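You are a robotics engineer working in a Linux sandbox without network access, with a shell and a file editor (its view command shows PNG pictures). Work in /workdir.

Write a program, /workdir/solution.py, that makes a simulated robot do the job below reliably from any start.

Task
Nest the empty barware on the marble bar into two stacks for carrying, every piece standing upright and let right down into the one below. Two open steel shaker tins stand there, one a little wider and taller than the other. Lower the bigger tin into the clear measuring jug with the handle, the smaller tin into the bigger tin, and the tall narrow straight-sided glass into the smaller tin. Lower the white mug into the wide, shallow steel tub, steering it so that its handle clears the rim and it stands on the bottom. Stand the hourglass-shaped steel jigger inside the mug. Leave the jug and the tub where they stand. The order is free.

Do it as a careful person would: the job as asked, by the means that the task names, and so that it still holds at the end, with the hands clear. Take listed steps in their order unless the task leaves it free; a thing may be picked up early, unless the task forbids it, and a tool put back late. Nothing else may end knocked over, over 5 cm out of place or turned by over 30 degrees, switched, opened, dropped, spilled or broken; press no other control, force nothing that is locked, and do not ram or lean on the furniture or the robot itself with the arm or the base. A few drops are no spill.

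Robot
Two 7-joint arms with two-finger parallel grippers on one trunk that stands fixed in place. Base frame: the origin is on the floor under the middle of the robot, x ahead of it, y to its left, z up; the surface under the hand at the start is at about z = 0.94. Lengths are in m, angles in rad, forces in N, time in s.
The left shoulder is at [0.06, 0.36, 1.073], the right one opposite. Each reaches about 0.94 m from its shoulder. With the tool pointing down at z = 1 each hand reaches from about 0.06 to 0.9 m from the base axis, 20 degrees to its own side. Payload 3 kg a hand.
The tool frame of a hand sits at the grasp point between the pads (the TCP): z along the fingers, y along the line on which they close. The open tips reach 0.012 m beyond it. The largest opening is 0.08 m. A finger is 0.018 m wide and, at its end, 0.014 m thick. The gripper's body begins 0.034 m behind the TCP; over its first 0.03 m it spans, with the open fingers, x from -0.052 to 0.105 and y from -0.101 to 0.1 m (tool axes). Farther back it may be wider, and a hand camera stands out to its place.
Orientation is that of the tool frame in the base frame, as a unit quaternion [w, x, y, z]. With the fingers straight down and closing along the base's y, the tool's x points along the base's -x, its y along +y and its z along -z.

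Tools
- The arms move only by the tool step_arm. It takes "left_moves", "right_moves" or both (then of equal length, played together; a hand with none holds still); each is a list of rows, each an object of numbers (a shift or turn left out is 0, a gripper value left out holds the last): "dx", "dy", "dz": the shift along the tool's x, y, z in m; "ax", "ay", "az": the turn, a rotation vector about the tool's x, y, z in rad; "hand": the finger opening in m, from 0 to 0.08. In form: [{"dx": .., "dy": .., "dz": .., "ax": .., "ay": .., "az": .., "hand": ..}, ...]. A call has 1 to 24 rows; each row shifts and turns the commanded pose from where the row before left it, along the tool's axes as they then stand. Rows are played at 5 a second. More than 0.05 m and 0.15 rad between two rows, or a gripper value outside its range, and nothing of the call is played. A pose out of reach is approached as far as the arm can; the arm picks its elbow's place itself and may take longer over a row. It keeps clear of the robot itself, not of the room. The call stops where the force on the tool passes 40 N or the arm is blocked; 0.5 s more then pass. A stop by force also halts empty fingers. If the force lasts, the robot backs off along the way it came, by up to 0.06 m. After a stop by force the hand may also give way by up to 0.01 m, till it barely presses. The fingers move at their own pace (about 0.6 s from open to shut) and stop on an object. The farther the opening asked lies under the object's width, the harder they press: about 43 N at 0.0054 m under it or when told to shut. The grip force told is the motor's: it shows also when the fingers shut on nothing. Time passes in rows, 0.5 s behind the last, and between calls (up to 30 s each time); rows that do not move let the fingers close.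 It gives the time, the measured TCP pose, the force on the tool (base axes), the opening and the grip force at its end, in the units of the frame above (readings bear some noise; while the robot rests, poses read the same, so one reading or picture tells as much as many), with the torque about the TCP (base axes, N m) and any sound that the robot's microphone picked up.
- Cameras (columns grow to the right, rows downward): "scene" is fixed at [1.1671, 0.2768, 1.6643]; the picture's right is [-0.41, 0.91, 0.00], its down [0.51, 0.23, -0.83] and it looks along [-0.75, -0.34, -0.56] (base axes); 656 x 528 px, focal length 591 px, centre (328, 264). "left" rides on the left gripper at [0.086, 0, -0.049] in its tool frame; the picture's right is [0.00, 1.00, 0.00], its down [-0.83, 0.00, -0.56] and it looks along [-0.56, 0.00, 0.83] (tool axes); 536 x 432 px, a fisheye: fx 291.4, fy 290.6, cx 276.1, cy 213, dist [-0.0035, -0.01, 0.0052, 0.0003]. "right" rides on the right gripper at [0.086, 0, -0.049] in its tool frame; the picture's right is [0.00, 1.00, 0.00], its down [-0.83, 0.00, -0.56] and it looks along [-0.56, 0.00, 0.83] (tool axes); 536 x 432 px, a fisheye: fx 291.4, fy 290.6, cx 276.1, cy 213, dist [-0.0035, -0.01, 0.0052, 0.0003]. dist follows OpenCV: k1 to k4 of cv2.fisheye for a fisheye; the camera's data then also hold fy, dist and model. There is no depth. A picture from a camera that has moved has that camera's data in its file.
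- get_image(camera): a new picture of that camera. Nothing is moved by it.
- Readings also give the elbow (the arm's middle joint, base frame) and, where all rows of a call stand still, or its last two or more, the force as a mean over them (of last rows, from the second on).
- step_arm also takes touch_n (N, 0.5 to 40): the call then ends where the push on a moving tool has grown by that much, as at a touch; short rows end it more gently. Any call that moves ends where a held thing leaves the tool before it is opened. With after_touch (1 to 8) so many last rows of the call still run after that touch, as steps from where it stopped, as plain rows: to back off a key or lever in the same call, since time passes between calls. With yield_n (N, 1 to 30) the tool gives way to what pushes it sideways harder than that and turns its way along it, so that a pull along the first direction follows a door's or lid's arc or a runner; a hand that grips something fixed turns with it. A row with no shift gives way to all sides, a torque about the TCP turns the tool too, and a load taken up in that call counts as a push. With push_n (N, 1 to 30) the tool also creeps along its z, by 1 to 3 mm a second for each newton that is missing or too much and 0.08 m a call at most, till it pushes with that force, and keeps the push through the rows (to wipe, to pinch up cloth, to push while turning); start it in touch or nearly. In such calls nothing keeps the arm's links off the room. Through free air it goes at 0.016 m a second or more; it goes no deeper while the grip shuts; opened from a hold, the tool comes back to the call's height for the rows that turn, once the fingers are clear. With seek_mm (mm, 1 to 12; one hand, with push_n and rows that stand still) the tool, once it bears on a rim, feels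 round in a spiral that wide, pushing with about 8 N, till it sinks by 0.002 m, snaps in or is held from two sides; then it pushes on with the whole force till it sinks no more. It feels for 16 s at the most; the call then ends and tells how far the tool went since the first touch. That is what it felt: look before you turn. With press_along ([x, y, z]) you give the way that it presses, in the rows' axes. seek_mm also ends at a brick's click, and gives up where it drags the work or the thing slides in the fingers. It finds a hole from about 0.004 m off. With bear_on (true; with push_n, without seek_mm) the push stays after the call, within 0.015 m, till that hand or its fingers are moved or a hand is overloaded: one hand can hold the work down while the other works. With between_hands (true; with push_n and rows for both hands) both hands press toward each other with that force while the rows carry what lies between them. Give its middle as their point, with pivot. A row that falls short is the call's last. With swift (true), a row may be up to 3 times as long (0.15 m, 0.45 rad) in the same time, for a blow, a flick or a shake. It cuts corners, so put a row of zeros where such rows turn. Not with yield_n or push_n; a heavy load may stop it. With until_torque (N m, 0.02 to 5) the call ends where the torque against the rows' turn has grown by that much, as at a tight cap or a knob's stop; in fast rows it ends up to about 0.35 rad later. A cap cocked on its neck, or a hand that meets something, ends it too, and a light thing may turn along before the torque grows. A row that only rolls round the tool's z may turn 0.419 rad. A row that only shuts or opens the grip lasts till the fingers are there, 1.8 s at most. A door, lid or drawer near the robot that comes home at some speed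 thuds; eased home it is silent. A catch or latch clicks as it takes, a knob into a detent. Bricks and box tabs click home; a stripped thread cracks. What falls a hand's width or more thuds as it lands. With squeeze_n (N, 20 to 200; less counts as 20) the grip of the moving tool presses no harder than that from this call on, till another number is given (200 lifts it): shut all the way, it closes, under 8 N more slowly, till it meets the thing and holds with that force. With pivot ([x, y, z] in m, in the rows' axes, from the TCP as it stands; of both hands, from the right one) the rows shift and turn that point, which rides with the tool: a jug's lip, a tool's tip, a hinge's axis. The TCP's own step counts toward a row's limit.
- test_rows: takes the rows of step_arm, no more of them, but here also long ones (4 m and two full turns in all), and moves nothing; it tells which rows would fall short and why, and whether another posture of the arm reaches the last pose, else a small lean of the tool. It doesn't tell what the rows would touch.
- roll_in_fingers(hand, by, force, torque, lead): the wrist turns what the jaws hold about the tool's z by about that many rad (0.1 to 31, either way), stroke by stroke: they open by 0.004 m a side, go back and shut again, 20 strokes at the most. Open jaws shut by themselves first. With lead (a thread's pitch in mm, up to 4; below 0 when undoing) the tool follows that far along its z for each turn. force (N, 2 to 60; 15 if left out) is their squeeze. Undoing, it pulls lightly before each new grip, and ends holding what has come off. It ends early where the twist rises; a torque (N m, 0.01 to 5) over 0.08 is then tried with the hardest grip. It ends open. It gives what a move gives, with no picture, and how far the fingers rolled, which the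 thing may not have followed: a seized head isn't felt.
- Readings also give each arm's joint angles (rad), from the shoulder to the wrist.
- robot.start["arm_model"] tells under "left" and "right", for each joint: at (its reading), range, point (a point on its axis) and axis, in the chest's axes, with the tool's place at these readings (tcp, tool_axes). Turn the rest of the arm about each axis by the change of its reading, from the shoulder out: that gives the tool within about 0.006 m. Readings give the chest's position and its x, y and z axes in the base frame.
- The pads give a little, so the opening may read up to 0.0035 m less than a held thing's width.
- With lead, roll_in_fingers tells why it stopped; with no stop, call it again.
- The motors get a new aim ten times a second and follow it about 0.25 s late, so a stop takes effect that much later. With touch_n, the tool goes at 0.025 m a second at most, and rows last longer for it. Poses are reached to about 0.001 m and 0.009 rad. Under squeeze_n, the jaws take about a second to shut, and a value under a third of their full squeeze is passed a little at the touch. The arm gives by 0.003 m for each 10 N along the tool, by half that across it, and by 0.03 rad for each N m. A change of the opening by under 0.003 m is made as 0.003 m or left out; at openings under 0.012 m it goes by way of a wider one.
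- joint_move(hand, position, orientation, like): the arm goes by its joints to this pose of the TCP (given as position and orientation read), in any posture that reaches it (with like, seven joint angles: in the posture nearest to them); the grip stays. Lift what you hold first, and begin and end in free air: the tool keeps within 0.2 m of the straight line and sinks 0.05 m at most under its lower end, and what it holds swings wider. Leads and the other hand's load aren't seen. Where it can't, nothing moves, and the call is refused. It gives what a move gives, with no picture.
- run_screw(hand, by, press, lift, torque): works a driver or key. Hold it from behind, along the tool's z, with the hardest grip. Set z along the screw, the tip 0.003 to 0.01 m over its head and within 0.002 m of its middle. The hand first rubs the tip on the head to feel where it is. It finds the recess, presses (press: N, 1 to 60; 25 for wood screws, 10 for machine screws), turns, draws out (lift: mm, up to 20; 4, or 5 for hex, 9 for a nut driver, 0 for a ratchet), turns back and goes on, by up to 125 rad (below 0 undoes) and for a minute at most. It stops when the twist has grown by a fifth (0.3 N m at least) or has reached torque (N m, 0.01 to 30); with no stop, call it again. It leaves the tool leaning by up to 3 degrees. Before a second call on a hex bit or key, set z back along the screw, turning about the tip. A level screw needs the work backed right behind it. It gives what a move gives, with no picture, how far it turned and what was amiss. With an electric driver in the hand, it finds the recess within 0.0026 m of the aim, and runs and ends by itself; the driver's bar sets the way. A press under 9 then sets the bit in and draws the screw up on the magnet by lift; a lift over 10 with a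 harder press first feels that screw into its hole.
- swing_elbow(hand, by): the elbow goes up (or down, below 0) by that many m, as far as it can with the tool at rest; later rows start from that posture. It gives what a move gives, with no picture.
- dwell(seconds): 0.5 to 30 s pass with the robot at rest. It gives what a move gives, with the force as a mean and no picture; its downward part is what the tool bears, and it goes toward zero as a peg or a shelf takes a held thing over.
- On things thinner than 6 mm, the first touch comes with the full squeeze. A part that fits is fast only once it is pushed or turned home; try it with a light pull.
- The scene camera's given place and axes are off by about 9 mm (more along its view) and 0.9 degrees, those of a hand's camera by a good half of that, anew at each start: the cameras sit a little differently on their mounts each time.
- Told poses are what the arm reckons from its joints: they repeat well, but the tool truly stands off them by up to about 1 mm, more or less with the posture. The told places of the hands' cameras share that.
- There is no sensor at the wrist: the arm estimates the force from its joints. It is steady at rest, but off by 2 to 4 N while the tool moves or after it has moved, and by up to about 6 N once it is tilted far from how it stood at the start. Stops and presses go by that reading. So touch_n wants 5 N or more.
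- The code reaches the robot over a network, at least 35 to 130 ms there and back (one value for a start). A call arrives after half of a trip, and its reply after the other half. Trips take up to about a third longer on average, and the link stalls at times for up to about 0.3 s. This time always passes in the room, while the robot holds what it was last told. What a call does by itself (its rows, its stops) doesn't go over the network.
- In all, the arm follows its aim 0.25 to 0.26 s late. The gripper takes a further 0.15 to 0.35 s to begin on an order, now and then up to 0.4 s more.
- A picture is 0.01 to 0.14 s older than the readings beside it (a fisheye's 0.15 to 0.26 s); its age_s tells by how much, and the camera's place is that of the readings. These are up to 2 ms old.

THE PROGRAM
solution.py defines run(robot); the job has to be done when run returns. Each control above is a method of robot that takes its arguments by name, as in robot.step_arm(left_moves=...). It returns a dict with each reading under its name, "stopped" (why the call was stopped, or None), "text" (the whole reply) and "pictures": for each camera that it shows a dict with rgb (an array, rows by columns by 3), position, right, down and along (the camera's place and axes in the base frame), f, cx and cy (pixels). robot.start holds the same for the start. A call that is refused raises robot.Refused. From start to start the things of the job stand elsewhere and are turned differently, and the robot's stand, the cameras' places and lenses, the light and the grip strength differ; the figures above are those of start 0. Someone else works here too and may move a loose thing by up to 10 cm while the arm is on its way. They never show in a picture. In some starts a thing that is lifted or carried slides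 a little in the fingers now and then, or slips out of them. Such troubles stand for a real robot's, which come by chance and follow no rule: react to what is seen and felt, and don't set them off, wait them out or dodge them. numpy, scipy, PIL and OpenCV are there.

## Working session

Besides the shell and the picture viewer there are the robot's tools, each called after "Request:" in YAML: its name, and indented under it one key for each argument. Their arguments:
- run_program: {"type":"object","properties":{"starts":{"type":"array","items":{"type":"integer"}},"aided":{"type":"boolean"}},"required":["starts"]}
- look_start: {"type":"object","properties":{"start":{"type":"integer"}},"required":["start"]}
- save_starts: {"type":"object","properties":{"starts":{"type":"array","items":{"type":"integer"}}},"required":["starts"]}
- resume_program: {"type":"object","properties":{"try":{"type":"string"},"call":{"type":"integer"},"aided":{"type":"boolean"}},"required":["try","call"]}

Start 0 reads:
time_s: 0.0
left_position: [0.456, 0.1654, 1.3836]
left_orientation: [0.0, 0.0, 1.0, 0.0]
left_ft_force: [0.0, 0.0, 0.0]
left_ft_torque: [0.0, 0.0, 0.0]
left_width: 0.0801
left_grip_force: 0.0
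left_joint angles: [0.276, -0.227, 0.145, 1.499, 0.035, 1.868, 0.426]
left_elbow: [0.0648, 0.3461, 1.3992]
right_position: [0.5023, -0.2478, 1.3652]
right_orientation: [-0.001, 0.0, 1.0, 0.0]
right_ft_force: [0.0, 0.0, 0.0]
right_ft_torque: [0.0, 0.0, 0.0]
right_width: 0.0801
right_grip_force: 0.0
right_joint angles: [0.115, -0.208, 0.11, 1.532, 0.023, 1.817, 0.229]
right_elbow: [0.074, -0.349, 1.3991]
chest position: [0.0, 0.0, 1.073]
chest axes: [[1.0, -0.0002, 0.0], [0.0002, 1.0, 0.0], [0.0, 0.0, 1.0]]
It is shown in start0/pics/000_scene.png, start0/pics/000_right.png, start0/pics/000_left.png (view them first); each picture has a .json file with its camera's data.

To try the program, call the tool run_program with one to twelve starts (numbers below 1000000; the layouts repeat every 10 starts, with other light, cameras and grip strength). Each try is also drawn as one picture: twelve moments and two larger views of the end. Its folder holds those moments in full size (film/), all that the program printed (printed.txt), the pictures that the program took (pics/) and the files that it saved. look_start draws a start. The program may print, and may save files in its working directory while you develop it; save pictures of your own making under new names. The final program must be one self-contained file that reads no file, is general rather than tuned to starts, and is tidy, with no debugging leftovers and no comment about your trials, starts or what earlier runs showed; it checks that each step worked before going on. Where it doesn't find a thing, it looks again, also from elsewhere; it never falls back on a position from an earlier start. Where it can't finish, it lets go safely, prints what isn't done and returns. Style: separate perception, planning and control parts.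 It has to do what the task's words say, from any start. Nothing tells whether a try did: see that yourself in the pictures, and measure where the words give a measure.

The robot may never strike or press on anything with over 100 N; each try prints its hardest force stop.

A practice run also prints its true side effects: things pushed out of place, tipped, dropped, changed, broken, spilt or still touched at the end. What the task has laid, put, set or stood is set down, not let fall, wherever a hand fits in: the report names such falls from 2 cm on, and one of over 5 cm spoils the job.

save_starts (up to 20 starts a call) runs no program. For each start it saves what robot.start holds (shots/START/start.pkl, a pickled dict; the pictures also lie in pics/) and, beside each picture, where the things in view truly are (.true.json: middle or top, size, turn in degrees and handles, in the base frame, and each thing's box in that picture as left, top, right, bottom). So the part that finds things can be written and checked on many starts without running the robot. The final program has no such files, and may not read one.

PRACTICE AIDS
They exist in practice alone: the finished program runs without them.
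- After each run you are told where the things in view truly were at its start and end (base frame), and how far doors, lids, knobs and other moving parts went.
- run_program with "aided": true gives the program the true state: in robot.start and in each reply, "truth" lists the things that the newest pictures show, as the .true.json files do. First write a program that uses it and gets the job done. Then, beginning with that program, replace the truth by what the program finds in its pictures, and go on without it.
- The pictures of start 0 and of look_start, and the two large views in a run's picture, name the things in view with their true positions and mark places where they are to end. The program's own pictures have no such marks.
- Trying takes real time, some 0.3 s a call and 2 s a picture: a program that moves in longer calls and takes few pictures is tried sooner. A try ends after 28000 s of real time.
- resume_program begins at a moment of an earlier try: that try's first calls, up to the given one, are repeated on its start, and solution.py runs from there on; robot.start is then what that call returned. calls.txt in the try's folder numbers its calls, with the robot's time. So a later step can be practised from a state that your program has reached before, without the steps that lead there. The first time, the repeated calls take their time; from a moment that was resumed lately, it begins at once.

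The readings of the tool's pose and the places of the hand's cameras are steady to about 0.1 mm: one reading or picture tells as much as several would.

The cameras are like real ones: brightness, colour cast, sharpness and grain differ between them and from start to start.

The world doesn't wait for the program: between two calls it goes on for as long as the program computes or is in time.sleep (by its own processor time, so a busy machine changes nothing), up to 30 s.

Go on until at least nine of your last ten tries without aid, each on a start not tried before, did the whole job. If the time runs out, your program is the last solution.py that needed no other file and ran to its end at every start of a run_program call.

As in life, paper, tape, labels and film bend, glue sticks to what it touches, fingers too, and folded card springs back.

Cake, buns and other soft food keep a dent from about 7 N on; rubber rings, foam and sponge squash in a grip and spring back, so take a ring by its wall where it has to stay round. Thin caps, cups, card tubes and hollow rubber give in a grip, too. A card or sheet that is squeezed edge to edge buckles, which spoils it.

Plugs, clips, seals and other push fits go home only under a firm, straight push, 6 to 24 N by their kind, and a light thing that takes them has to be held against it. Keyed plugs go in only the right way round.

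```bash
cd /workdir; ls -laR . | head -50; cat start0/pics/*.json; nproc; free -g; python3 -c "import cv2, scipy, numpy; print(cv2.__version__, scipy.__version__, numpy.__version__)"; python3 --version; pip list 2>/dev/null
```

```text
.:
total 16
drwxr-xr-x  4 agent agent 4096 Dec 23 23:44 .
drwxr-xr-x 22 root  root  4096 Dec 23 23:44 ..
drwxr-xr-x  2 agent agent 4096 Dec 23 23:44 pics
drwxr-xr-x  3 agent agent 4096 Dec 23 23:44 start0

./pics:
total 8
drwxr-xr-x 2 agent agent 4096 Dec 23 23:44 .
drwxr-xr-x 4 agent agent 4096 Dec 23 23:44 ..

./start0:
total 12
drwxr-xr-x 3 agent agent 4096 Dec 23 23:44 .
drwxr-xr-x 4 agent agent 4096 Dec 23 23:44 ..
drwxr-xr-x 2 agent agent 4096 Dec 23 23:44 pics

./start0/pics:
total 1292
drwxr-xr-x 2 agent agent   4096 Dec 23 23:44 .
drwxr-xr-x 3 agent agent   4096 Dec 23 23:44 ..
-rw-r--r-- 1 agent agent    270 Jan  1  1970 000_left.json
-rw-r--r-- 1 agent agent 391312 Jan  1  1970 000_left.png
-rw-r--r-- 1 agent agent    271 Jan  1  1970 000_right.json
-rw-r--r-- 1 agent agent 359031 Jan  1  1970 000_right.png
-rw-r--r-- 1 agent agent    197 Jan  1  1970 000_scene.json
-rw-r--r-- 1 agent agent 545559 Jan  1  1970 000_scene.png
{"position": [0.3699, 0.1651, 1.4331], "right": [0.0004, 1.0, -0.0001], "down": [0.827, -0.0003, 0.5622], "along": [0.5622, -0.0003, -0.827], "f": 291.4, "cx": 276.1, "cy": 213.0, "fy": 290.6, "dist": [-0.0035, -0.01, 0.0052, 0.0003], "model": "fisheye", "age_s": 0.222}{"position": [0.4173, -0.248, 1.4148], "right": [0.0011, 1.0, -0.0004], "down": [0.8276, -0.0007, 0.5613], "along": [0.5613, -0.001, -0.8276], "f": 291.4, "cx": 276.1, "cy": 213.0, "fy": 290.6, "dist": [-0.0035, -0.01, 0.0052, 0.0003], "model": "fisheye", "age_s": 0.225}{"position": [1.1671, 0.2768, 1.6643], "right": [-0.4148, 0.9099, 0.0], "down":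 [0.5115, 0.2332, -0.827], "along": [-0.7525, -0.3431, -0.5622], "f": 590.8, "cx": 328.0, "cy": 264.0, "age_s": 0.015}2
               total        used        free      shared  buff/cache   available
Mem:               3           0           3           0           0           3
Swap:              0           0           0
4.12.0 1.16.1 2.3.5
Python 3.13.15
```

View /workdir/start0/pics/000_scene.png

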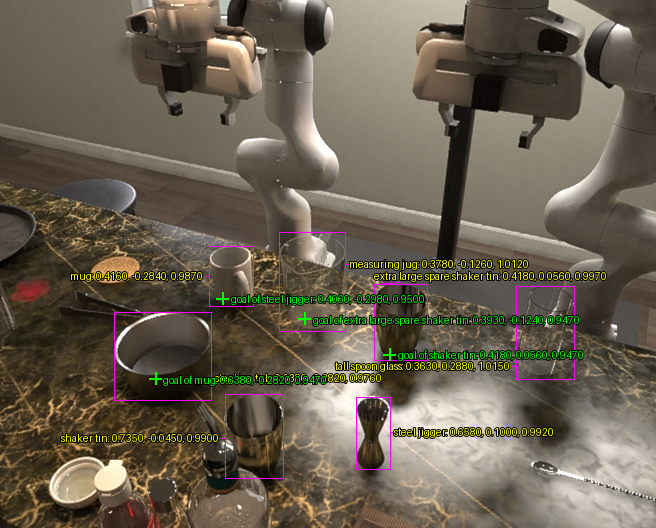

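View /workdir/start0/pics/000_left.png

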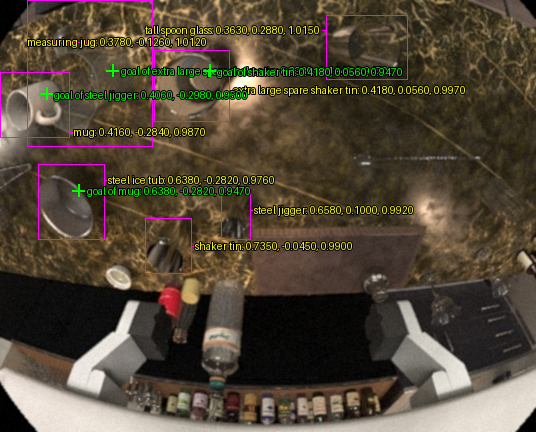

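View /workdir/start0/pics/000_right.png

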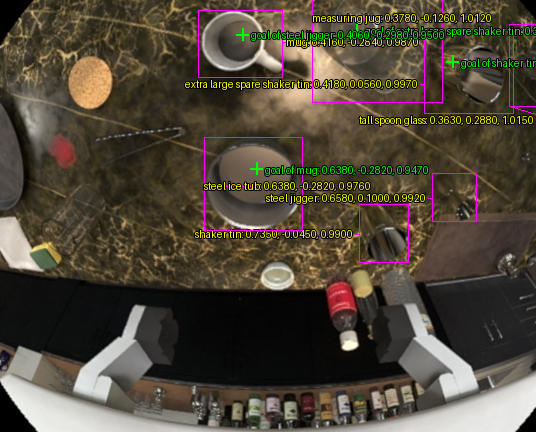

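Request:
save_starts:
  starts: [0,1,2,3,4,5,6,7,8,9,10,11,12,13,14,15,16,17,18,19]

```text
shots/0: start.pkl, pics/000_scene.true.json, pics/000_right.true.json, pics/000_left.true.json
shots/1: start.pkl, pics/000_scene.true.json, pics/000_right.true.json, pics/000_left.true.json
shots/2: start.pkl, pics/000_scene.true.json, pics/000_right.true.json, pics/000_left.true.json
shots/3: start.pkl, pics/000_scene.true.json, pics/000_right.true.json, pics/000_left.true.json
shots/4: start.pkl, pics/000_scene.true.json, pics/000_right.true.json, pics/000_left.true.json
shots/5: start.pkl, pics/000_scene.true.json, pics/000_right.true.json, pics/000_left.true.json
shots/6: start.pkl, pics/000_scene.true.json, pics/000_right.true.json, pics/000_left.true.json
shots/7: start.pkl, pics/000_scene.true.json, pics/000_right.true.json, pics/000_left.true.json
shots/8: start.pkl, pics/000_scene.true.json, pics/000_right.true.json, pics/000_left.true.json
shots/9: start.pkl, pics/000_scene.true.json, pics/000_right.true.json, pics/000_left.true.json
shots/10: start.pkl, pics/000_scene.true.json, pics/000_right.true.json, pics/000_left.true.json
shots/11: start.pkl, pics/000_scene.true.json, pics/000_right.true.json, pics/000_left.true.json
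shots/12: start.pkl, pics/000_scene.true.json, pics/000_right.true.json, pics/000_left.true.json
shots/13: start.pkl, pics/000_scene.true.json, pics/000_right.true.json, pics/000_left.true.json
shots/14: start.pkl, pics/000_scene.true.json, pics/000_right.true.json, pics/000_left.true.json
shots/15: start.pkl, pics/000_scene.true.json, pics/000_right.true.json, pics/000_left.true.json
shots/16: start.pkl, pics/000_scene.true.json, pics/000_right.true.json, pics/000_left.true.json
shots/17: start.pkl, pics/000_scene.true.json, pics/000_right.true.json, pics/000_left.true.json
shots/18: start.pkl, pics/000_scene.true.json, pics/000_right.true.json, pics/000_left.true.json
shots/19: start.pkl, pics/000_scene.true.json, pics/000_right.true.json, pics/000_left.true.json
```

```bash
cd /workdir; mkdir -p dev v; cat > dev/list.py <<'E'
import pickle,json,numpy as np,cv2
for s in range(20):
    d=pickle.load(open(f'shots/{s}/start.pkl','rb'))
    T={}
    for c in ('scene','left','right'):
        for t in json.load(open(f'shots/{s}/pics/000_{c}.true.json'))['things']:
            T.setdefault(t['name'],t).setdefault('in',[]).append(c[0])
    p=d['pictures']['scene']
    print(s,'L',d['left_position'],'R',d['right_position'],'chest',d['chest position'],'cam',p['position'],p['along'],p['f'],p['rgb'].shape, d['pictures']['left']['f'],d['pictures']['left']['rgb'].shape)
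    for n in sorted(T):
        t=T[n];print('    %-30s'%n,t['centre'],t['size'],t['yaw'],t['foot_top_z'],t.get('handles',''),''.join(t['in']))
E
python3 dev/list.py
```

```text
0 L [0.456, 0.1654, 1.3836] R [0.5023, -0.2478, 1.3652] chest [0.0, 0.0, 1.073] cam [1.1671 0.2768 1.6643] [-0.7525 -0.3431 -0.5622] 590.8 (528, 656, 3) 291.4 (432, 536, 3)
    extra large spare shaker tin   [0.418, 0.056, 0.997] [0.088, 0.088, 0.113] 61.0 [0.94, 1.053]  slr
    measuring jug                  [0.378, -0.126, 1.012] [0.173, 0.12, 0.145] -173.0 [0.94, 1.085] [[0.299, -0.136, 1.02]] slr
    mug                            [0.416, -0.284, 0.987] [0.116, 0.078, 0.095] 54.0 [0.94, 1.035] [[0.448, -0.24, 0.995]] slr
    shaker tin                     [0.735, -0.045, 0.99] [0.079, 0.079, 0.101] -38.0 [0.94, 1.041]  slr
    steel ice tub                  [0.638, -0.282, 0.976] [0.158, 0.154, 0.072] 166.0 [0.94, 1.012]  slr
    steel jigger                   [0.658, 0.1, 0.992] [0.046, 0.045, 0.104] -35.0 [0.94, 1.044]  slr
    tall spoon glass               [0.363, 0.288, 1.015] [0.068, 0.068, 0.15] 15.0 [0.94, 1.09]  slr
1 L [0.4917, 0.2291, 1.3003] R [0.4643, -0.1424, 1.3103] chest [0.0002, -0.0002, 1.0729] cam [1.1116 0.4688 1.6731] [-0.6931 -0.4158 -0.5888] 574.1 (528, 656, 3) 291.4 (432, 536, 3)
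    extra large spare shaker tin   [0.232, 0.043, 0.997] [0.088, 0.088, 0.113] 122.0 [0.94, 1.053]  slr
    measuring jug                  [0.435, -0.072, 1.012] [0.173, 0.12, 0.145] -101.0 [0.94, 1.085] [[0.419, -0.151, 1.02]] slr
    mug                            [0.244, -0.377, 0.987] [0.116, 0.078, 0.095] 35.0 [0.94, 1.035] [[0.288, -0.346, 0.995]] slr
    shaker tin                     [0.617, 0.177, 0.99] [0.079, 0.079, 0.101] -84.0 [0.94, 1.041]  slr
    steel ice tongs                [0.56, -0.401, 0.951] [0.185, 0.033, 0.022] -82.0 [0.94, 0.962] [[0.547, -0.388, 0.951]] slr
    steel ice tub                  [0.634, -0.158, 0.976] [0.158, 0.154, 0.072] 148.0 [0.94, 1.012]  slr
    steel jigger                   [0.513, 0.135, 0.992] [0.046, 0.045, 0.104] -139.0 [0.94, 1.044]  slr
    steel pourer                   [0.877, 0.103, 1.257] [0.03, 0.029, 0.079] -88.0 [1.217, 1.296]  slr
    tall spoon glass               [0.408, 0.422, 1.015] [0.068, 0.068, 0.15] -160.0 [0.94, 1.09]  slr
2 L [0.5539, 0.2691, 1.3562] R [0.548, -0.1675, 1.3341] chest [0.0001, -0.0, 1.0731] cam [1.0444 0.4348 1.6628] [-0.6175 -0.4926 -0.6132] 568.1 (528, 656, 3) 291.4 (432, 536, 3)
    extra large spare shaker tin   [0.505, -0.014, 0.997] [0.088, 0.088, 0.113] -160.0 [0.94, 1.053]  slr
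    measuring jug                  [0.351, 0.039, 1.012] [0.173, 0.12, 0.145] -89.0 [0.94, 1.085] [[0.352, -0.041, 1.02]] slr
    mug                            [0.399, -0.205, 0.987] [0.116, 0.078, 0.095] 58.0 [0.94, 1.035] [[0.428, -0.159, 0.995]] slr
    shaker tin                     [0.642, 0.289, 0.99] [0.079, 0.079, 0.101] -106.0 [0.94, 1.041]  slr
    steel ice tub                  [0.623, -0.216, 0.976] [0.158, 0.154, 0.072] -174.0 [0.94, 1.012]  slr
    steel jigger                   [0.656, -0.078, 0.992] [0.046, 0.045, 0.104] -97.0 [0.94, 1.044]  slr
    steel pourer                   [0.977, 0.203, 1.257] [0.03, 0.029, 0.079] -88.0 [1.217, 1.296]  slr
    tall spoon glass               [0.47, 0.275, 1.015] [0.068, 0.068, 0.15] -142.0 [0.94, 1.09]  slr
3 L [0.5443, 0.2718, 1.3237] R [0.4664, -0.1351, 1.3916] chest [0.0002, 0.0001, 1.0731] cam [0.998  0.2728 1.9021] [-0.4962 -0.3602 -0.79  ] 495.7 (528, 656, 3) 291.4 (432, 536, 3)
    extra large spare shaker tin   [0.533, 0.157, 0.997] [0.088, 0.088, 0.113] -84.0 [0.94, 1.053]  slr
    measuring jug                  [0.507, -0.098, 1.012] [0.173, 0.12, 0.145] -20.0 [0.94, 1.085] [[0.583, -0.125, 1.02]] slr
    mug                            [0.325, -0.276, 0.987] [0.116, 0.078, 0.095] 180.0 [0.94, 1.035] [[0.271, -0.276, 0.995]] slr
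    shaker tin                     [0.719, 0.262, 0.99] [0.079, 0.079, 0.101] 84.0 [0.94, 1.041]  slr
    steel ice tub                  [0.717, -0.272, 0.976] [0.158, 0.154, 0.072] 6.0 [0.94, 1.012]  slr
    steel jigger                   [0.779, 0.106, 0.992] [0.046, 0.045, 0.104] 70.0 [0.94, 1.044]  slr
    tall spoon glass               [0.366, 0.135, 1.015] [0.068, 0.068, 0.15] 84.0 [0.94, 1.09]  slr
4 L [0.4772, 0.0863, 1.3117] R [0.5152, -0.3897, 1.3382] chest [0.0001, 0.0002, 1.0729] cam [ 0.9159 -0.197   1.8703] [-0.5756  0.1075 -0.8106] 508.3 (528, 656, 3) 291.4 (432, 536, 3)
    coaster                        [0.39, -0.53, 0.943] [0.1, 0.1, 0.006] -78.0 [0.94, 0.946]  slr
    extra large spare shaker tin   [0.309, 0.047, 0.997] [0.088, 0.088, 0.113] -24.0 [0.94, 1.053]  slr
    measuring jug                  [0.406, -0.193, 1.012] [0.173, 0.12, 0.145] -96.0 [0.94, 1.085] [[0.398, -0.273, 1.02]] slr
    mug                            [0.242, -0.288, 0.987] [0.116, 0.078, 0.095] 19.0 [0.94, 1.035] [[0.293, -0.271, 0.995]] slr
    shaker tin                     [0.685, -0.108, 0.99] [0.079, 0.079, 0.101] 97.0 [0.94, 1.041]  slr
    steel ice tongs                [0.559, -0.522, 0.951] [0.185, 0.033, 0.022] -82.0 [0.94, 0.962] [[0.547, -0.509, 0.951]] slr
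    steel ice tub                  [0.593, -0.278, 0.976] [0.158, 0.154, 0.072] 1.0 [0.94, 1.012]  slr
    steel jigger                   [0.577, -0.139, 0.992] [0.046, 0.045, 0.104] -75.0 [0.94, 1.044]  slr
    steel pourer                   [0.877, 0.103, 1.257] [0.03, 0.029, 0.079] -88.0 [1.217, 1.296]  slr
    steel screw cap                [0.868, 0.008, 1.104] [0.03, 0.029, 0.02] -90.0 [1.094, 1.114]  slr
    tall spoon glass               [0.266, 0.211, 1.015] [0.068, 0.068, 0.15] -148.0 [0.94, 1.09]  slr
5 L [0.4582, 0.1595, 1.3912] R [0.4689, -0.2556, 1.2986] chest [0.0003, 0.0, 1.073] cam [ 1.2632 -0.0803  1.6779] [-0.8057 -0.0075 -0.5923] 647.4 (528, 656, 3) 291.4 (432, 536, 3)
    extra large spare shaker tin   [0.339, 0.169, 0.997] [0.088, 0.088, 0.113] 157.0 [0.94, 1.053]  slr
    measuring jug                  [0.401, -0.134, 1.012] [0.173, 0.12, 0.145] -26.0 [0.94, 1.085] [[0.473, -0.169, 1.02]] slr
    mug                            [0.424, -0.309, 0.987] [0.116, 0.078, 0.095] 129.0 [0.94, 1.035] [[0.389, -0.268, 0.995]] slr
    shaker tin                     [0.653, -0.02, 0.99] [0.079, 0.079, 0.101] 86.0 [0.94, 1.041]  slr
    steel ice tub                  [0.675, -0.326, 0.976] [0.158, 0.154, 0.072] 173.0 [0.94, 1.012]  slr
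    steel jigger                   [0.677, -0.133, 0.992] [0.046, 0.045, 0.104] -84.0 [0.94, 1.044]  slr
    tall spoon glass               [0.388, 0.304, 1.015] [0.068, 0.068, 0.15] -108.0 [0.94, 1.09]  slr
6 L [0.458, 0.3016, 1.3335] R [0.4842, -0.0332, 1.3252] chest [-0.0001, -0.0, 1.0729] cam [1.0049 0.1838 1.8915] [-0.6042 -0.1357 -0.7852] 659.1 (528, 656, 3) 291.4 (432, 536, 3)
    bar spoon                      [0.515, 0.518, 0.945] [0.301, 0.022, 0.01] -86.0 [0.94, 0.95]  slr
    extra large spare shaker tin   [0.386, 0.397, 0.997] [0.088, 0.088, 0.113] -121.0 [0.94, 1.053]  slr
    measuring jug                  [0.306, 0.099, 1.012] [0.173, 0.12, 0.145] 135.0 [0.94, 1.085] [[0.248, 0.156, 1.02]] slr
    mug                            [0.284, -0.224, 0.987] [0.116, 0.078, 0.095] -82.0 [0.94, 1.035] [[0.292, -0.277, 0.995]] slr
    shaker tin                     [0.578, 0.243, 0.99] [0.079, 0.079, 0.101] -107.0 [0.94, 1.041]  slr
    steel ice tub                  [0.642, -0.154, 0.976] [0.158, 0.154, 0.072] 162.0 [0.94, 1.012]  slr
    steel jigger                   [0.599, 0.036, 0.992] [0.046, 0.045, 0.104] 175.0 [0.94, 1.044]  slr
    steel pourer                   [0.877, 0.103, 1.257] [0.03, 0.029, 0.079] -88.0 [1.217, 1.296]  slr
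    steel screw cap                [0.868, 0.008, 1.104] [0.03, 0.029, 0.02] -90.0 [1.094, 1.114]  slr
    tall spoon glass               [0.401, 0.277, 1.015] [0.068, 0.068, 0.15] -105.0 [0.94, 1.09]  slrTraceback (most recent call last):
  File "/workdir/dev/list.py", line 11, in <module>
    t=T[n];print('    %-30s'%n,t['centre'],t['size'],t['yaw'],t['foot_top_z'],t.get('handles',''),''.join(t['in']))
                                           ~^^^^^^^^
KeyError: 'size'
```

```bash
cd /workdir; cat > dev/mont.py <<'E'
import pickle,json,numpy as np,cv2
for k in range(0,12,4):
    ims=[pickle.load(open(f'shots/{s}/start.pkl','rb'))['pictures']['scene']['rgb'] for s in range(k,k+4)]
    m=np.vstack([np.hstack(ims[:2]),np.hstack(ims[2:])])
    cv2.imwrite(f'v/m{k}.png',m[...,::-1])
E
python3 dev/mont.py
```

```text
(no output)
```

```bash
cd /workdir; sed -i "s/t\['centre'\],t\['size'\],t\['yaw'\],t\['foot_top_z'\],t.get('handles','')/*[v for k,v in t.items() if k not in ('name','box','in')]/" dev/list.py; python3 dev/list.py | sed -n '66,400p' | cut -c1-220
```

```text
    tall spoon glass               [0.401, 0.277, 1.015] [0.068, 0.068, 0.15] -105.0 0 [0.94, 1.09] slr
    white flip lid                 [0.883, -0.047, 1.123] [[0.866, -0.055, 1.123]] turns [-0.42, 0.91, 0.0] [0.901, -0.039, 1.117] -0.0 [0.0, 165.0] slr
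7 L [0.4207, 0.2418, 1.4055] R [0.5477, -0.1851, 1.2968] chest [0.0, -0.0, 1.073] cam [0.8497 0.7233 1.756 ] [-0.4148 -0.6863 -0.5974] 537.9 (528, 656, 3) 291.4 (432, 536, 3)
    extra large spare shaker tin   [0.384, 0.38, 0.997] [0.088, 0.088, 0.113] -103.0 0 [0.94, 1.053] slr
    measuring jug                  [0.463, -0.002, 1.012] [0.173, 0.12, 0.145] 146.0 0 [0.94, 1.085] [[0.396, 0.043, 1.02]] slr
    mug                            [0.395, -0.33, 0.987] [0.116, 0.078, 0.095] 58.0 0 [0.94, 1.035] [[0.424, -0.284, 0.995]] slr
    shaker tin                     [0.649, 0.074, 0.99] [0.079, 0.079, 0.101] -2.0 0 [0.94, 1.041] slr
    steel ice tongs                [0.659, -0.4, 0.951] [0.185, 0.033, 0.022] -82.0 0 [0.94, 0.962] [[0.647, -0.387, 0.951]] slr
    steel ice tub                  [0.78, -0.179, 0.976] [0.158, 0.154, 0.072] 29.0 0 [0.94, 1.012] slr
    steel jigger                   [0.63, -0.055, 0.992] [0.046, 0.045, 0.104] 78.0 0 [0.94, 1.044] slr
    tall spoon glass               [0.365, 0.169, 1.015] [0.068, 0.068, 0.15] -20.0 0 [0.94, 1.09] slr
8 L [0.5201, 0.2559, 1.3609] R [0.5293, -0.2174, 1.3557] chest [0.0001, -0.0, 1.0729] cam [1.0815 0.2925 1.7902] [-0.6537 -0.2759 -0.7046] 545.1 (528, 656, 3) 291.4 (432, 536, 3)
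    extra large spare shaker tin   [0.467, 0.323, 0.997] [0.088, 0.088, 0.113] -26.0 0 [0.94, 1.053] slr
    measuring jug                  [0.377, -0.092, 1.012] [0.173, 0.12, 0.145] 81.0 0 [0.94, 1.085] [[0.39, -0.012, 1.02]] slr
    mug                            [0.431, -0.372, 0.987] [0.116, 0.078, 0.095] 124.0 0 [0.94, 1.035] [[0.401, -0.328, 0.995]] slr
    shaker tin                     [0.648, 0.223, 0.99] [0.079, 0.079, 0.101] 61.0 0 [0.94, 1.041] slr
    steel ice tub                  [0.628, -0.13, 0.976] [0.158, 0.154, 0.072] 50.0 0 [0.94, 1.012] slr
    steel jigger                   [0.787, 0.103, 0.992] [0.046, 0.045, 0.104] -150.0 0 [0.94, 1.044] slr
    tall spoon glass               [0.343, 0.341, 1.015] [0.068, 0.068, 0.15] -145.0 0 [0.94, 1.09] slr
9 L [0.5562, 0.1325, 1.3187] R [0.5884, -0.3407, 1.3359] chest [-0.0002, -0.0001, 1.073] cam [1.1878 0.2726 1.9617] [-0.604  -0.3396 -0.721 ] 505.5 (528, 656, 3) 291.4 (432, 536, 3)
    extra large spare shaker tin   [0.484, 0.147, 0.997] [0.088, 0.088, 0.113] 108.0 0 [0.94, 1.053] slr
    measuring jug                  [0.424, -0.214, 1.012] [0.173, 0.12, 0.145] 64.0 0 [0.94, 1.085] [[0.46, -0.142, 1.02]] slr
    mug                            [0.422, -0.415, 0.987] [0.116, 0.078, 0.095] -130.0 0 [0.94, 1.035] [[0.388, -0.456, 0.995]] slr
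    shaker tin                     [0.66, -0.182, 0.99] [0.079, 0.079, 0.101] 88.0 0 [0.94, 1.041] slr
    steel ice tongs                [0.667, -0.485, 0.951] [0.185, 0.033, 0.022] -82.0 0 [0.94, 0.962] [[0.655, -0.472, 0.951]] slr
    steel ice tub                  [0.836, -0.419, 0.976] [0.158, 0.154, 0.072] -37.0 0 [0.94, 1.012] slr
    steel jigger                   [0.786, 0.019, 0.992] [0.046, 0.045, 0.104] 160.0 0 [0.94, 1.044] slr
    tall spoon glass               [0.579, 0.361, 1.015] [0.068, 0.068, 0.15] 68.0 0 [0.94, 1.09] slr
10 L [0.4761, 0.0942, 1.3078] R [0.5275, -0.3574, 1.3851] chest [0.0001, -0.0002, 1.0729] cam [0.8294 0.4814 1.8495] [-0.4601 -0.5032 -0.7315] 569.4 (528, 656, 3) 291.4 (432, 536, 3)
    extra large spare shaker tin   [0.418, 0.056, 0.997] [0.088, 0.088, 0.113] 62.0 0 [0.94, 1.053] slr
    measuring jug                  [0.378, -0.126, 1.012] [0.173, 0.12, 0.145] -173.0 0 [0.94, 1.085] [[0.299, -0.136, 1.02]] slr
    mug                            [0.416, -0.283, 0.987] [0.116, 0.078, 0.095] 54.0 0 [0.94, 1.035] [[0.448, -0.24, 0.995]] slr
    shaker tin                     [0.735, -0.045, 0.99] [0.079, 0.079, 0.101] -38.0 0 [0.94, 1.041] slr
    steel ice tub                  [0.638, -0.282, 0.976] [0.158, 0.154, 0.072] 166.0 0 [0.94, 1.012] slr
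    steel jigger                   [0.658, 0.1, 0.992] [0.046, 0.045, 0.104] -35.0 0 [0.94, 1.044] slr
    tall spoon glass               [0.363, 0.288, 1.015] [0.068, 0.068, 0.15] 15.0 0 [0.94, 1.09] slr
11 L [0.4994, 0.1847, 1.3407] R [0.4524, -0.1733, 1.3617] chest [0.0001, 0.0001, 1.073] cam [0.9922 0.0322 1.9619] [-0.5585 -0.0078 -0.8295] 601.6 (528, 656, 3) 291.4 (432, 536, 3)
    extra large spare shaker tin   [0.232, 0.043, 0.997] [0.088, 0.088, 0.113] 122.0 0 [0.94, 1.053] slr
    measuring jug                  [0.435, -0.072, 1.012] [0.173, 0.12, 0.145] -101.0 0 [0.94, 1.085] [[0.419, -0.151, 1.02]] slr
    mug                            [0.244, -0.377, 0.987] [0.116, 0.078, 0.095] 35.0 0 [0.94, 1.035] [[0.288, -0.346, 0.995]] slr
    shaker tin                     [0.617, 0.177, 0.99] [0.079, 0.079, 0.101] -84.0 0 [0.94, 1.041] slr
    steel ice tub                  [0.634, -0.158, 0.976] [0.158, 0.154, 0.072] 148.0 0 [0.94, 1.012] slr
    steel jigger                   [0.513, 0.135, 0.992] [0.046, 0.045, 0.104] -139.0 0 [0.94, 1.044] slr
    steel pourer                   [0.877, 0.103, 1.257] [0.03, 0.029, 0.079] -88.0 0 [1.217, 1.296] slr
    tall spoon glass               [0.408, 0.422, 1.015] [0.068, 0.068, 0.15] -160.0 0 [0.94, 1.09] slr
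12 L [0.4552, 0.1687, 1.3563] R [0.4625, -0.1471, 1.3467] chest [-0.0002, 0.0001, 1.073] cam [ 0.8083 -0.3286  1.9002] [-0.363   0.298  -0.8829] 529.5 (528, 656, 3) 291.4 (432, 536, 3)
    extra large spare shaker tin   [0.505, -0.014, 0.997] [0.088, 0.088, 0.113] -160.0 0 [0.94, 1.053] slr
    measuring jug                  [0.351, 0.039, 1.012] [0.173, 0.12, 0.145] -89.0 0 [0.94, 1.085] [[0.352, -0.041, 1.02]] slr
    mug                            [0.399, -0.205, 0.987] [0.116, 0.078, 0.095] 58.0 0 [0.94, 1.035] [[0.428, -0.159, 0.995]] slr
    shaker tin                     [0.642, 0.289, 0.99] [0.079, 0.079, 0.101] -106.0 0 [0.94, 1.041] slr
    steel ice tub                  [0.623, -0.216, 0.976] [0.158, 0.154, 0.072] -174.0 0 [0.94, 1.012] slr
    steel jigger                   [0.656, -0.078, 0.992] [0.046, 0.045, 0.104] -97.0 0 [0.94, 1.044] slr
    tall spoon glass               [0.47, 0.275, 1.015] [0.068, 0.068, 0.15] -142.0 0 [0.94, 1.09] slr
13 L [0.5489, 0.2304, 1.323] R [0.5488, -0.1859, 1.3451] chest [-0.0, -0.0, 1.0732] cam [0.9673 0.3144 1.8885] [-0.4423 -0.4068 -0.7993] 501.8 (528, 656, 3) 291.4 (432, 536, 3)
    extra large spare shaker tin   [0.533, 0.157, 0.997] [0.088, 0.088, 0.113] -84.0 0 [0.94, 1.053] slr
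    measuring jug                  [0.507, -0.098, 1.012] [0.173, 0.12, 0.145] -20.0 0 [0.94, 1.085] [[0.583, -0.125, 1.02]] slr
    mug                            [0.325, -0.276, 0.987] [0.116, 0.078, 0.095] 180.0 0 [0.94, 1.035] [[0.271, -0.276, 0.995]] slr
    shaker tin                     [0.719, 0.262, 0.99] [0.079, 0.079, 0.101] 84.0 0 [0.94, 1.041] slr
    steel ice tub                  [0.717, -0.272, 0.976] [0.158, 0.154, 0.072] 6.0 0 [0.94, 1.012] slr
    steel jigger                   [0.779, 0.106, 0.992] [0.046, 0.045, 0.104] 70.0 0 [0.94, 1.044] slr
    tall spoon glass               [0.366, 0.135, 1.015] [0.068, 0.068, 0.15] 84.0 0 [0.94, 1.09] slr
14 L [0.4791, 0.0772, 1.3155] R [0.4673, -0.3314, 1.3548] chest [-0.0, -0.0001, 1.0731] cam [ 0.9063 -0.8541  1.9648] [-0.4328  0.554  -0.7112] 725.3 (528, 656, 3) 291.4 (432, 536, 3)
    extra large spare shaker tin   [0.309, 0.047, 0.997] [0.088, 0.088, 0.113] -24.0 0 [0.94, 1.053] slr
    measuring jug                  [0.406, -0.193, 1.012] [0.173, 0.12, 0.145] -96.0 0 [0.94, 1.085] [[0.398, -0.273, 1.02]] slr
    mug                            [0.242, -0.288, 0.987] [0.116, 0.078, 0.095] 19.0 0 [0.94, 1.035] [[0.293, -0.271, 0.995]] slr
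    shaker tin                     [0.685, -0.108, 0.99] [0.079, 0.079, 0.101] 97.0 0 [0.94, 1.041] slr
    steel ice tongs                [0.559, -0.522, 0.951] [0.185, 0.033, 0.022] -82.0 0 [0.94, 0.962] [[0.547, -0.509, 0.951]] slr
    steel ice tub                  [0.593, -0.278, 0.976] [0.158, 0.154, 0.072] 1.0 0 [0.94, 1.012] slr
    steel jigger                   [0.577, -0.139, 0.992] [0.046, 0.045, 0.104] -75.0 0 [0.94, 1.044] slr
    steel pourer                   [0.877, 0.103, 1.257] [0.03, 0.029, 0.079] -88.0 0 [1.217, 1.296] slr
    steel screw cap                [0.868, 0.008, 1.104] [0.03, 0.029, 0.02] -90.0 0 [1.094, 1.114] slr
    tall spoon glass               [0.266, 0.211, 1.015] [0.068, 0.068, 0.15] -148.0 0 [0.94, 1.09] slr
15 L [0.4598, 0.1555, 1.3735] R [0.5248, -0.2978, 1.3574] chest [0.0001, 0.0002, 1.0731] cam [0.91   0.2641 1.9617] [-0.5205 -0.323  -0.7904] 557.9 (528, 656, 3) 291.4 (432, 536, 3)
    extra large spare shaker tin   [0.339, 0.169, 0.997] [0.088, 0.088, 0.113] 157.0 0 [0.94, 1.053] slr
    measuring jug                  [0.401, -0.134, 1.012] [0.173, 0.12, 0.145] -26.0 0 [0.94, 1.085] [[0.473, -0.169, 1.02]] slr
    mug                            [0.424, -0.309, 0.987] [0.116, 0.078, 0.095] 129.0 0 [0.94, 1.035] [[0.389, -0.268, 0.995]] slr
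    shaker tin                     [0.653, -0.02, 0.99] [0.079, 0.079, 0.101] 86.0 0 [0.94, 1.041] slr
    steel ice tub                  [0.675, -0.326, 0.976] [0.158, 0.154, 0.072] 173.0 0 [0.94, 1.012] slr
    steel jigger                   [0.677, -0.133, 0.992] [0.046, 0.045, 0.104] -84.0 0 [0.94, 1.044] slr
    tall spoon glass               [0.388, 0.304, 1.015] [0.068, 0.068, 0.15] -108.0 0 [0.94, 1.09] slr
16 L [0.5387, 0.4437, 1.3601] R [0.5, -0.1245, 1.2998] chest [0.0001, -0.0001, 1.0728] cam [ 0.791  -0.305   1.9418] [-0.3605  0.2892 -0.8868] 503.9 (528, 656, 3) 291.4 (432, 536, 3)
    bar spoon                      [0.515, 0.518, 0.945] [0.301, 0.022, 0.01] -86.0 0 [0.94, 0.95] slr
    extra large spare shaker tin   [0.386, 0.397, 0.997] [0.088, 0.088, 0.113] -121.0 0 [0.94, 1.053] slr
    measuring jug                  [0.306, 0.099, 1.012] [0.173, 0.12, 0.145] 135.0 0 [0.94, 1.085] [[0.248, 0.156, 1.02]] slr
    mug                            [0.284, -0.224, 0.987] [0.116, 0.078, 0.095] -82.0 0 [0.94, 1.035] [[0.292, -0.277, 0.995]] slr
    shaker tin                     [0.578, 0.243, 0.99] [0.079, 0.079, 0.101] -107.0 0 [0.94, 1.041] slr
    steel ice tongs                [0.559, -0.388, 0.951] [0.185, 0.033, 0.022] -82.0 0 [0.94, 0.962] [[0.547, -0.375, 0.951]] slr
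    steel ice tub                  [0.642, -0.154, 0.976] [0.158, 0.154, 0.072] 162.0 0 [0.94, 1.012] slr
    steel jigger                   [0.599, 0.036, 0.992] [0.046, 0.045, 0.104] 175.0 0 [0.94, 1.044] slr
    steel pourer                   [0.877, 0.103, 1.257] [0.03, 0.029, 0.079] -88.0 0 [1.217, 1.296] slr
    steel screw cap                [0.868, 0.008, 1.104] [0.03, 0.029, 0.02] -90.0 0 [1.094, 1.114] slr
    tall spoon glass               [0.401, 0.277, 1.015] [0.068, 0.068, 0.15] -105.0 0 [0.94, 1.09] slr
    white flip lid                 [0.883, -0.047, 1.123] [[0.866, -0.055, 1.123]] turns [-0.42, 0.91, 0.0] [0.901, -0.039, 1.117] -0.0 [0.0, 165.0] slr
17 L [0.5511, 0.2044, 1.3166] R [0.5882, -0.2971, 1.3294] chest [-0.0, -0.0001, 1.073] cam [1.2113 0.6349 2.1029] [-0.5697 -0.4786 -0.6681] 723.8 (528, 656, 3) 291.4 (432, 536, 3)
    extra large spare shaker tin   [0.384, 0.38, 0.997] [0.088, 0.088, 0.113] -103.0 0 [0.94, 1.053] slr
    measuring jug                  [0.463, -0.002, 1.012] [0.173, 0.12, 0.145] 146.0 0 [0.94, 1.085] [[0.396, 0.043, 1.02]] slr
    mug                            [0.395, -0.33, 0.987] [0.116, 0.078, 0.095] 58.0 0 [0.94, 1.035] [[0.424, -0.284, 0.995]] slr
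    shaker tin                     [0.649, 0.074, 0.99] [0.079, 0.079, 0.101] -2.0 0 [0.94, 1.041] slr
    steel ice tongs                [0.659, -0.4, 0.951] [0.185, 0.033, 0.022] -82.0 0 [0.94, 0.962] [[0.647, -0.387, 0.951]] slr
    steel ice tub                  [0.78, -0.179, 0.976] [0.158, 0.154, 0.072] 29.0 0 [0.94, 1.012] slr
    steel jigger                   [0.63, -0.055, 0.992] [0.046, 0.045, 0.104] 78.0 0 [0.94, 1.044] slr
    steel pourer                   [0.977, 0.103, 1.257] [0.03, 0.029, 0.079] -88.0 0 [1.217, 1.296] slr
    tall spoon glass               [0.365, 0.169, 1.015] [0.068, 0.068, 0.15] -20.0 0 [0.94, 1.09] slr
18 L [0.4346, 0.2158, 1.3711] R [0.4484, -0.1852, 1.3667] chest [-0.0001, 0.0, 1.073] cam [0.654  0.7318 1.6739] [-0.2958 -0.746  -0.5966] 555.8 (528, 656, 3) 291.4 (432, 536, 3)
    extra large spare shaker tin   [0.467, 0.323, 0.997] [0.088, 0.088, 0.113] -26.0 0 [0.94, 1.053] slr
    measuring jug                  [0.377, -0.092, 1.012] [0.173, 0.12, 0.145] 81.0 0 [0.94, 1.085] [[0.39, -0.012, 1.02]] slr
    mug                            [0.431, -0.372, 0.987] [0.116, 0.078, 0.095] 124.0 0 [0.94, 1.035] [[0.401, -0.328, 0.995]] slr
    shaker tin                     [0.648, 0.223, 0.99] [0.079, 0.079, 0.101] 61.0 0 [0.94, 1.041] slr
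    steel ice tub                  [0.628, -0.13, 0.976] [0.158, 0.154, 0.072] 50.0 0 [0.94, 1.012] slr
    steel jigger                   [0.787, 0.103, 0.992] [0.046, 0.045, 0.104] -150.0 0 [0.94, 1.044] slr
    tall spoon glass               [0.343, 0.341, 1.015] [0.068, 0.068, 0.15] -145.0 0 [0.94, 1.09] slr
19 L [0.474, 0.1029, 1.3341] R [0.4851, -0.2997, 1.318] chest [-0.0001, -0.0002, 1.073] cam [ 0.9635 -0.7071  1.9116] [-0.3931  0.4052 -0.8254] 450.8 (528, 656, 3) 291.4 (432, 536, 3)
    extra large spare shaker tin   [0.484, 0.147, 0.997] [0.088, 0.088, 0.113] 109.0 0 [0.94, 1.053] slr
    measuring jug                  [0.424, -0.214, 1.012] [0.173, 0.12, 0.145] 64.0 0 [0.94, 1.085] [[0.46, -0.142, 1.02]] slr
    mug                            [0.422, -0.415, 0.987] [0.116, 0.078, 0.095] -130.0 0 [0.94, 1.035] [[0.388, -0.456, 0.995]] slr
    shaker tin                     [0.66, -0.182, 0.99] [0.079, 0.079, 0.101] 88.0 0 [0.94, 1.041] slr
    steel ice tongs                [0.668, -0.485, 0.951] [0.185, 0.033, 0.022] -82.0 0 [0.94, 0.962] [[0.655, -0.472, 0.951]] slr
    steel ice tub                  [0.836, -0.419, 0.976] [0.158, 0.154, 0.072] -37.0 0 [0.94, 1.012] slr
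    steel jigger                   [0.786, 0.019, 0.992] [0.046, 0.045, 0.104] 160.0 0 [0.94, 1.044] slr
    tall spoon glass               [0.579, 0.361, 1.015] [0.068, 0.068, 0.15] 68.0 0 [0.94, 1.09] slr
```

View /workdir/v/m0.png

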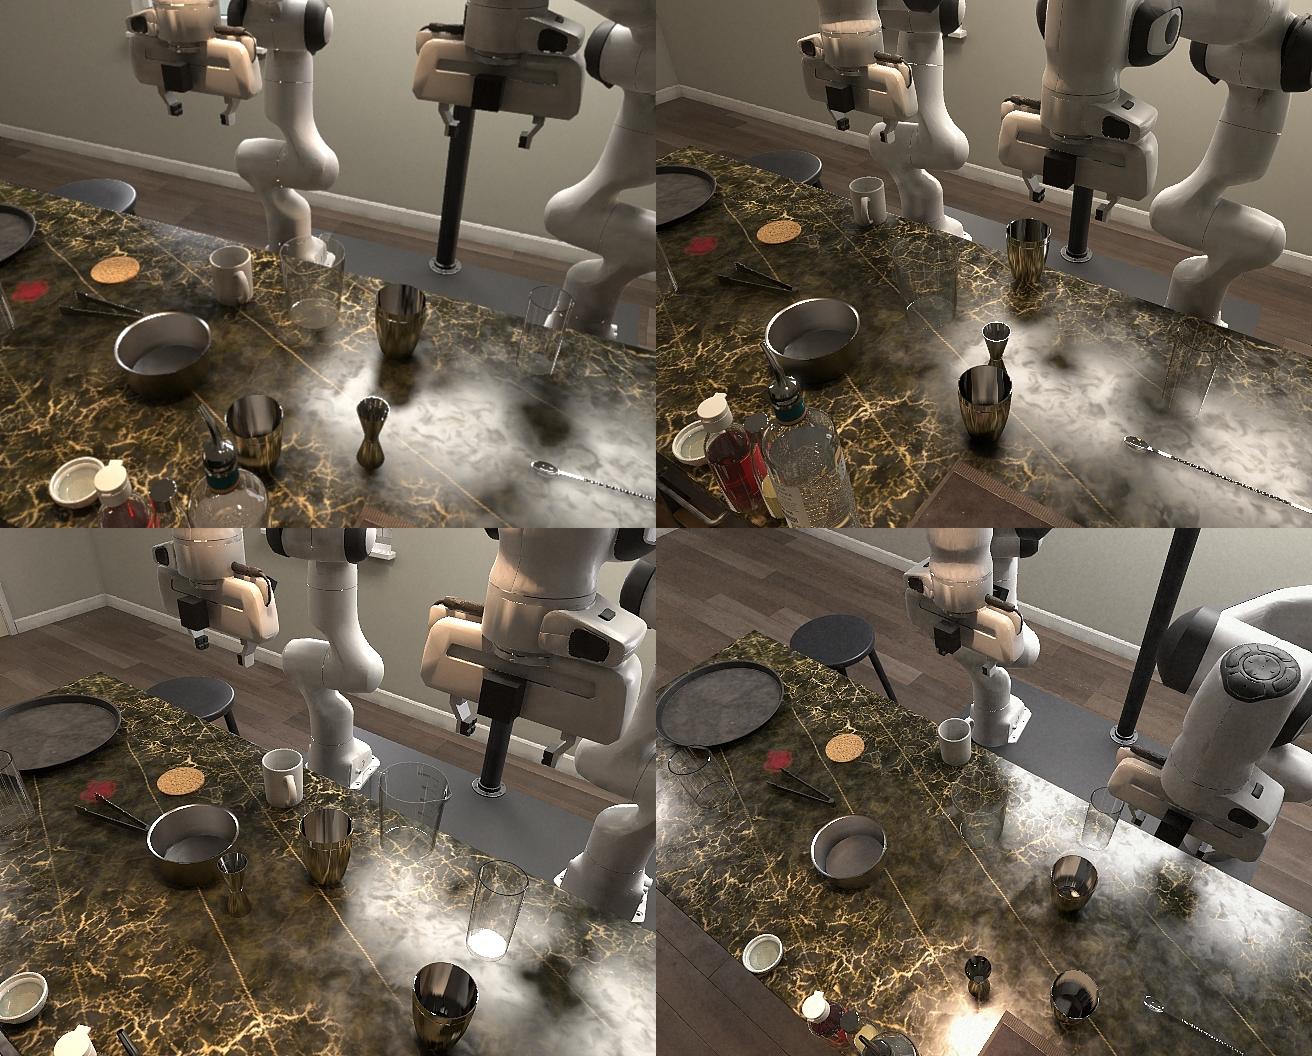

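View /workdir/v/m4.png

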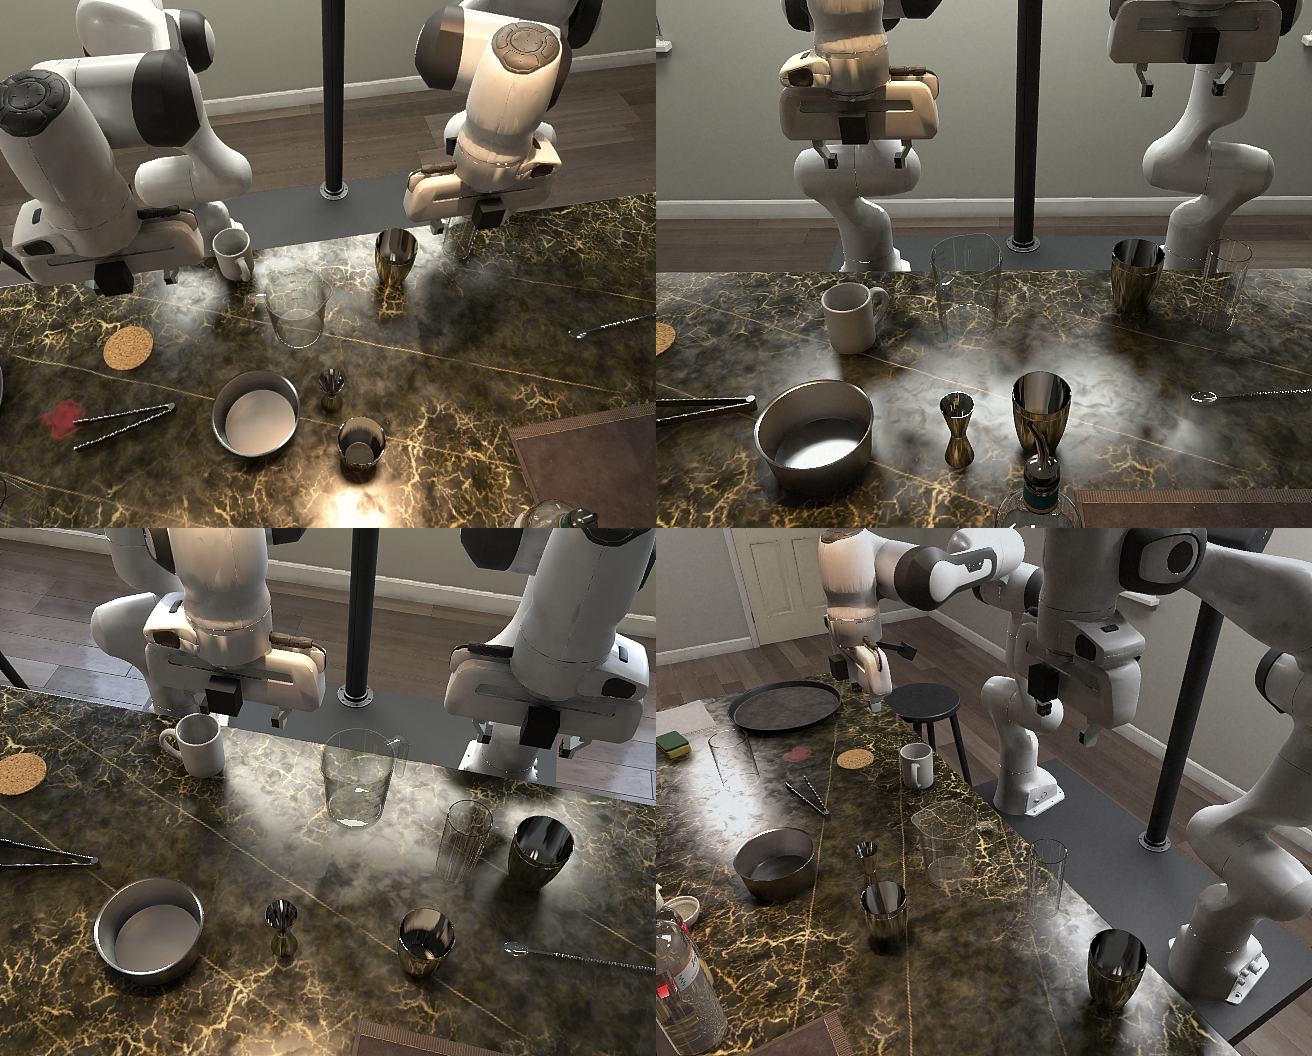

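View /workdir/v/m8.png

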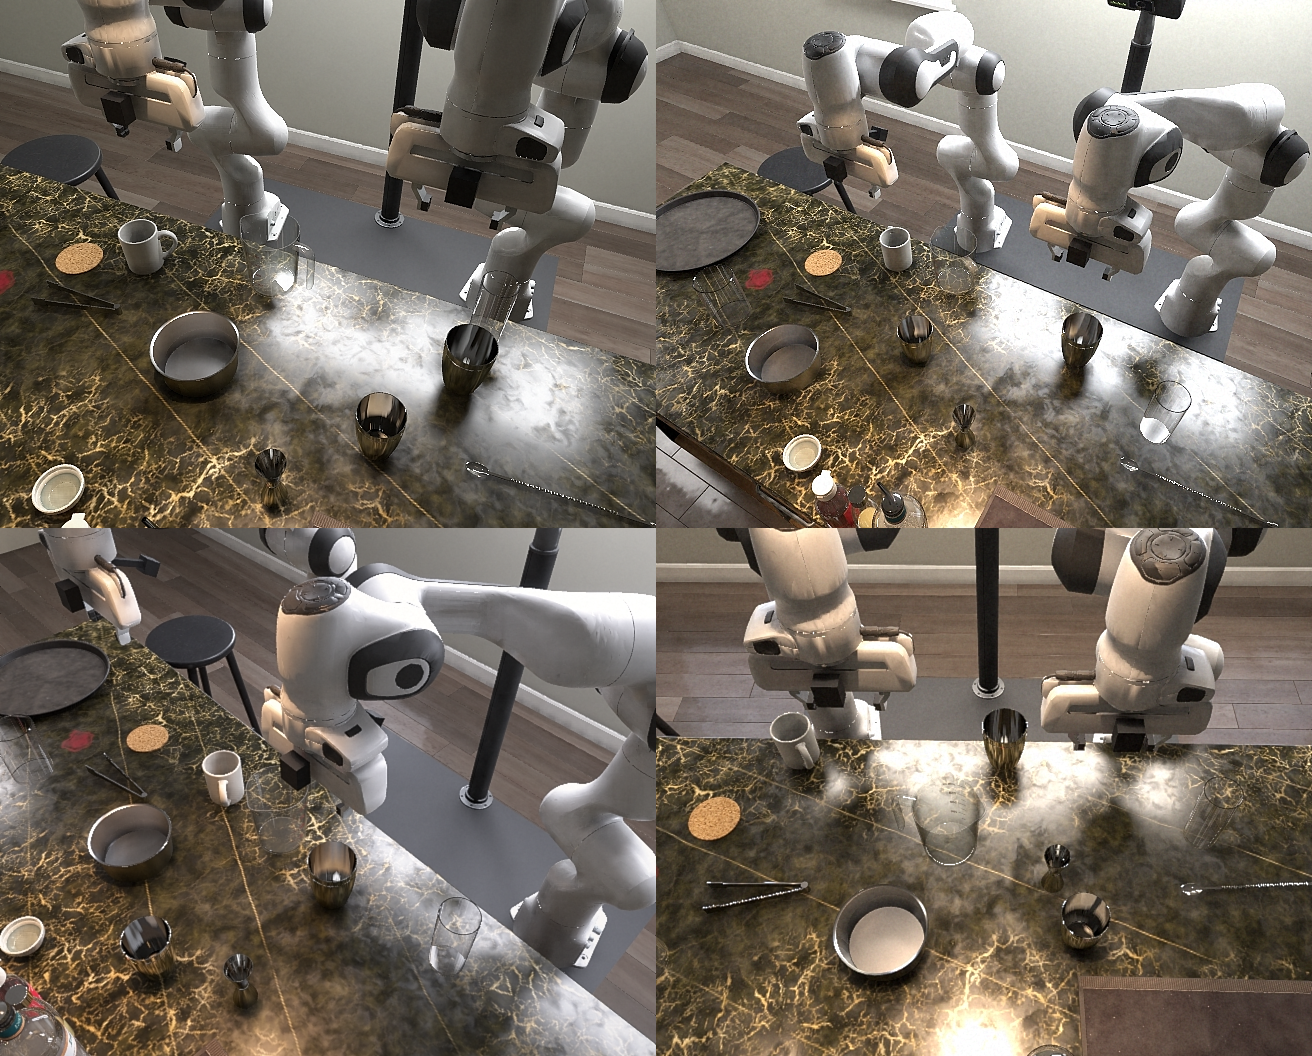

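```bash
cd /workdir; cat > dev/mont2.py <<'E'
import pickle,json,numpy as np,cv2
ims=[pickle.load(open(f'shots/{s}/start.pkl','rb'))['pictures'][c]['rgb'] for s,c in [(1,'right'),(3,'right'),(7,'left'),(9,'left'),(12,'left'),(19,'left')]]
m=np.vstack([np.hstack(ims[:3]),np.hstack(ims[3:])])
cv2.imwrite(f'v/h.png',m[...,::-1])
E
python3 dev/mont2.py
```

```text
(no output)
```

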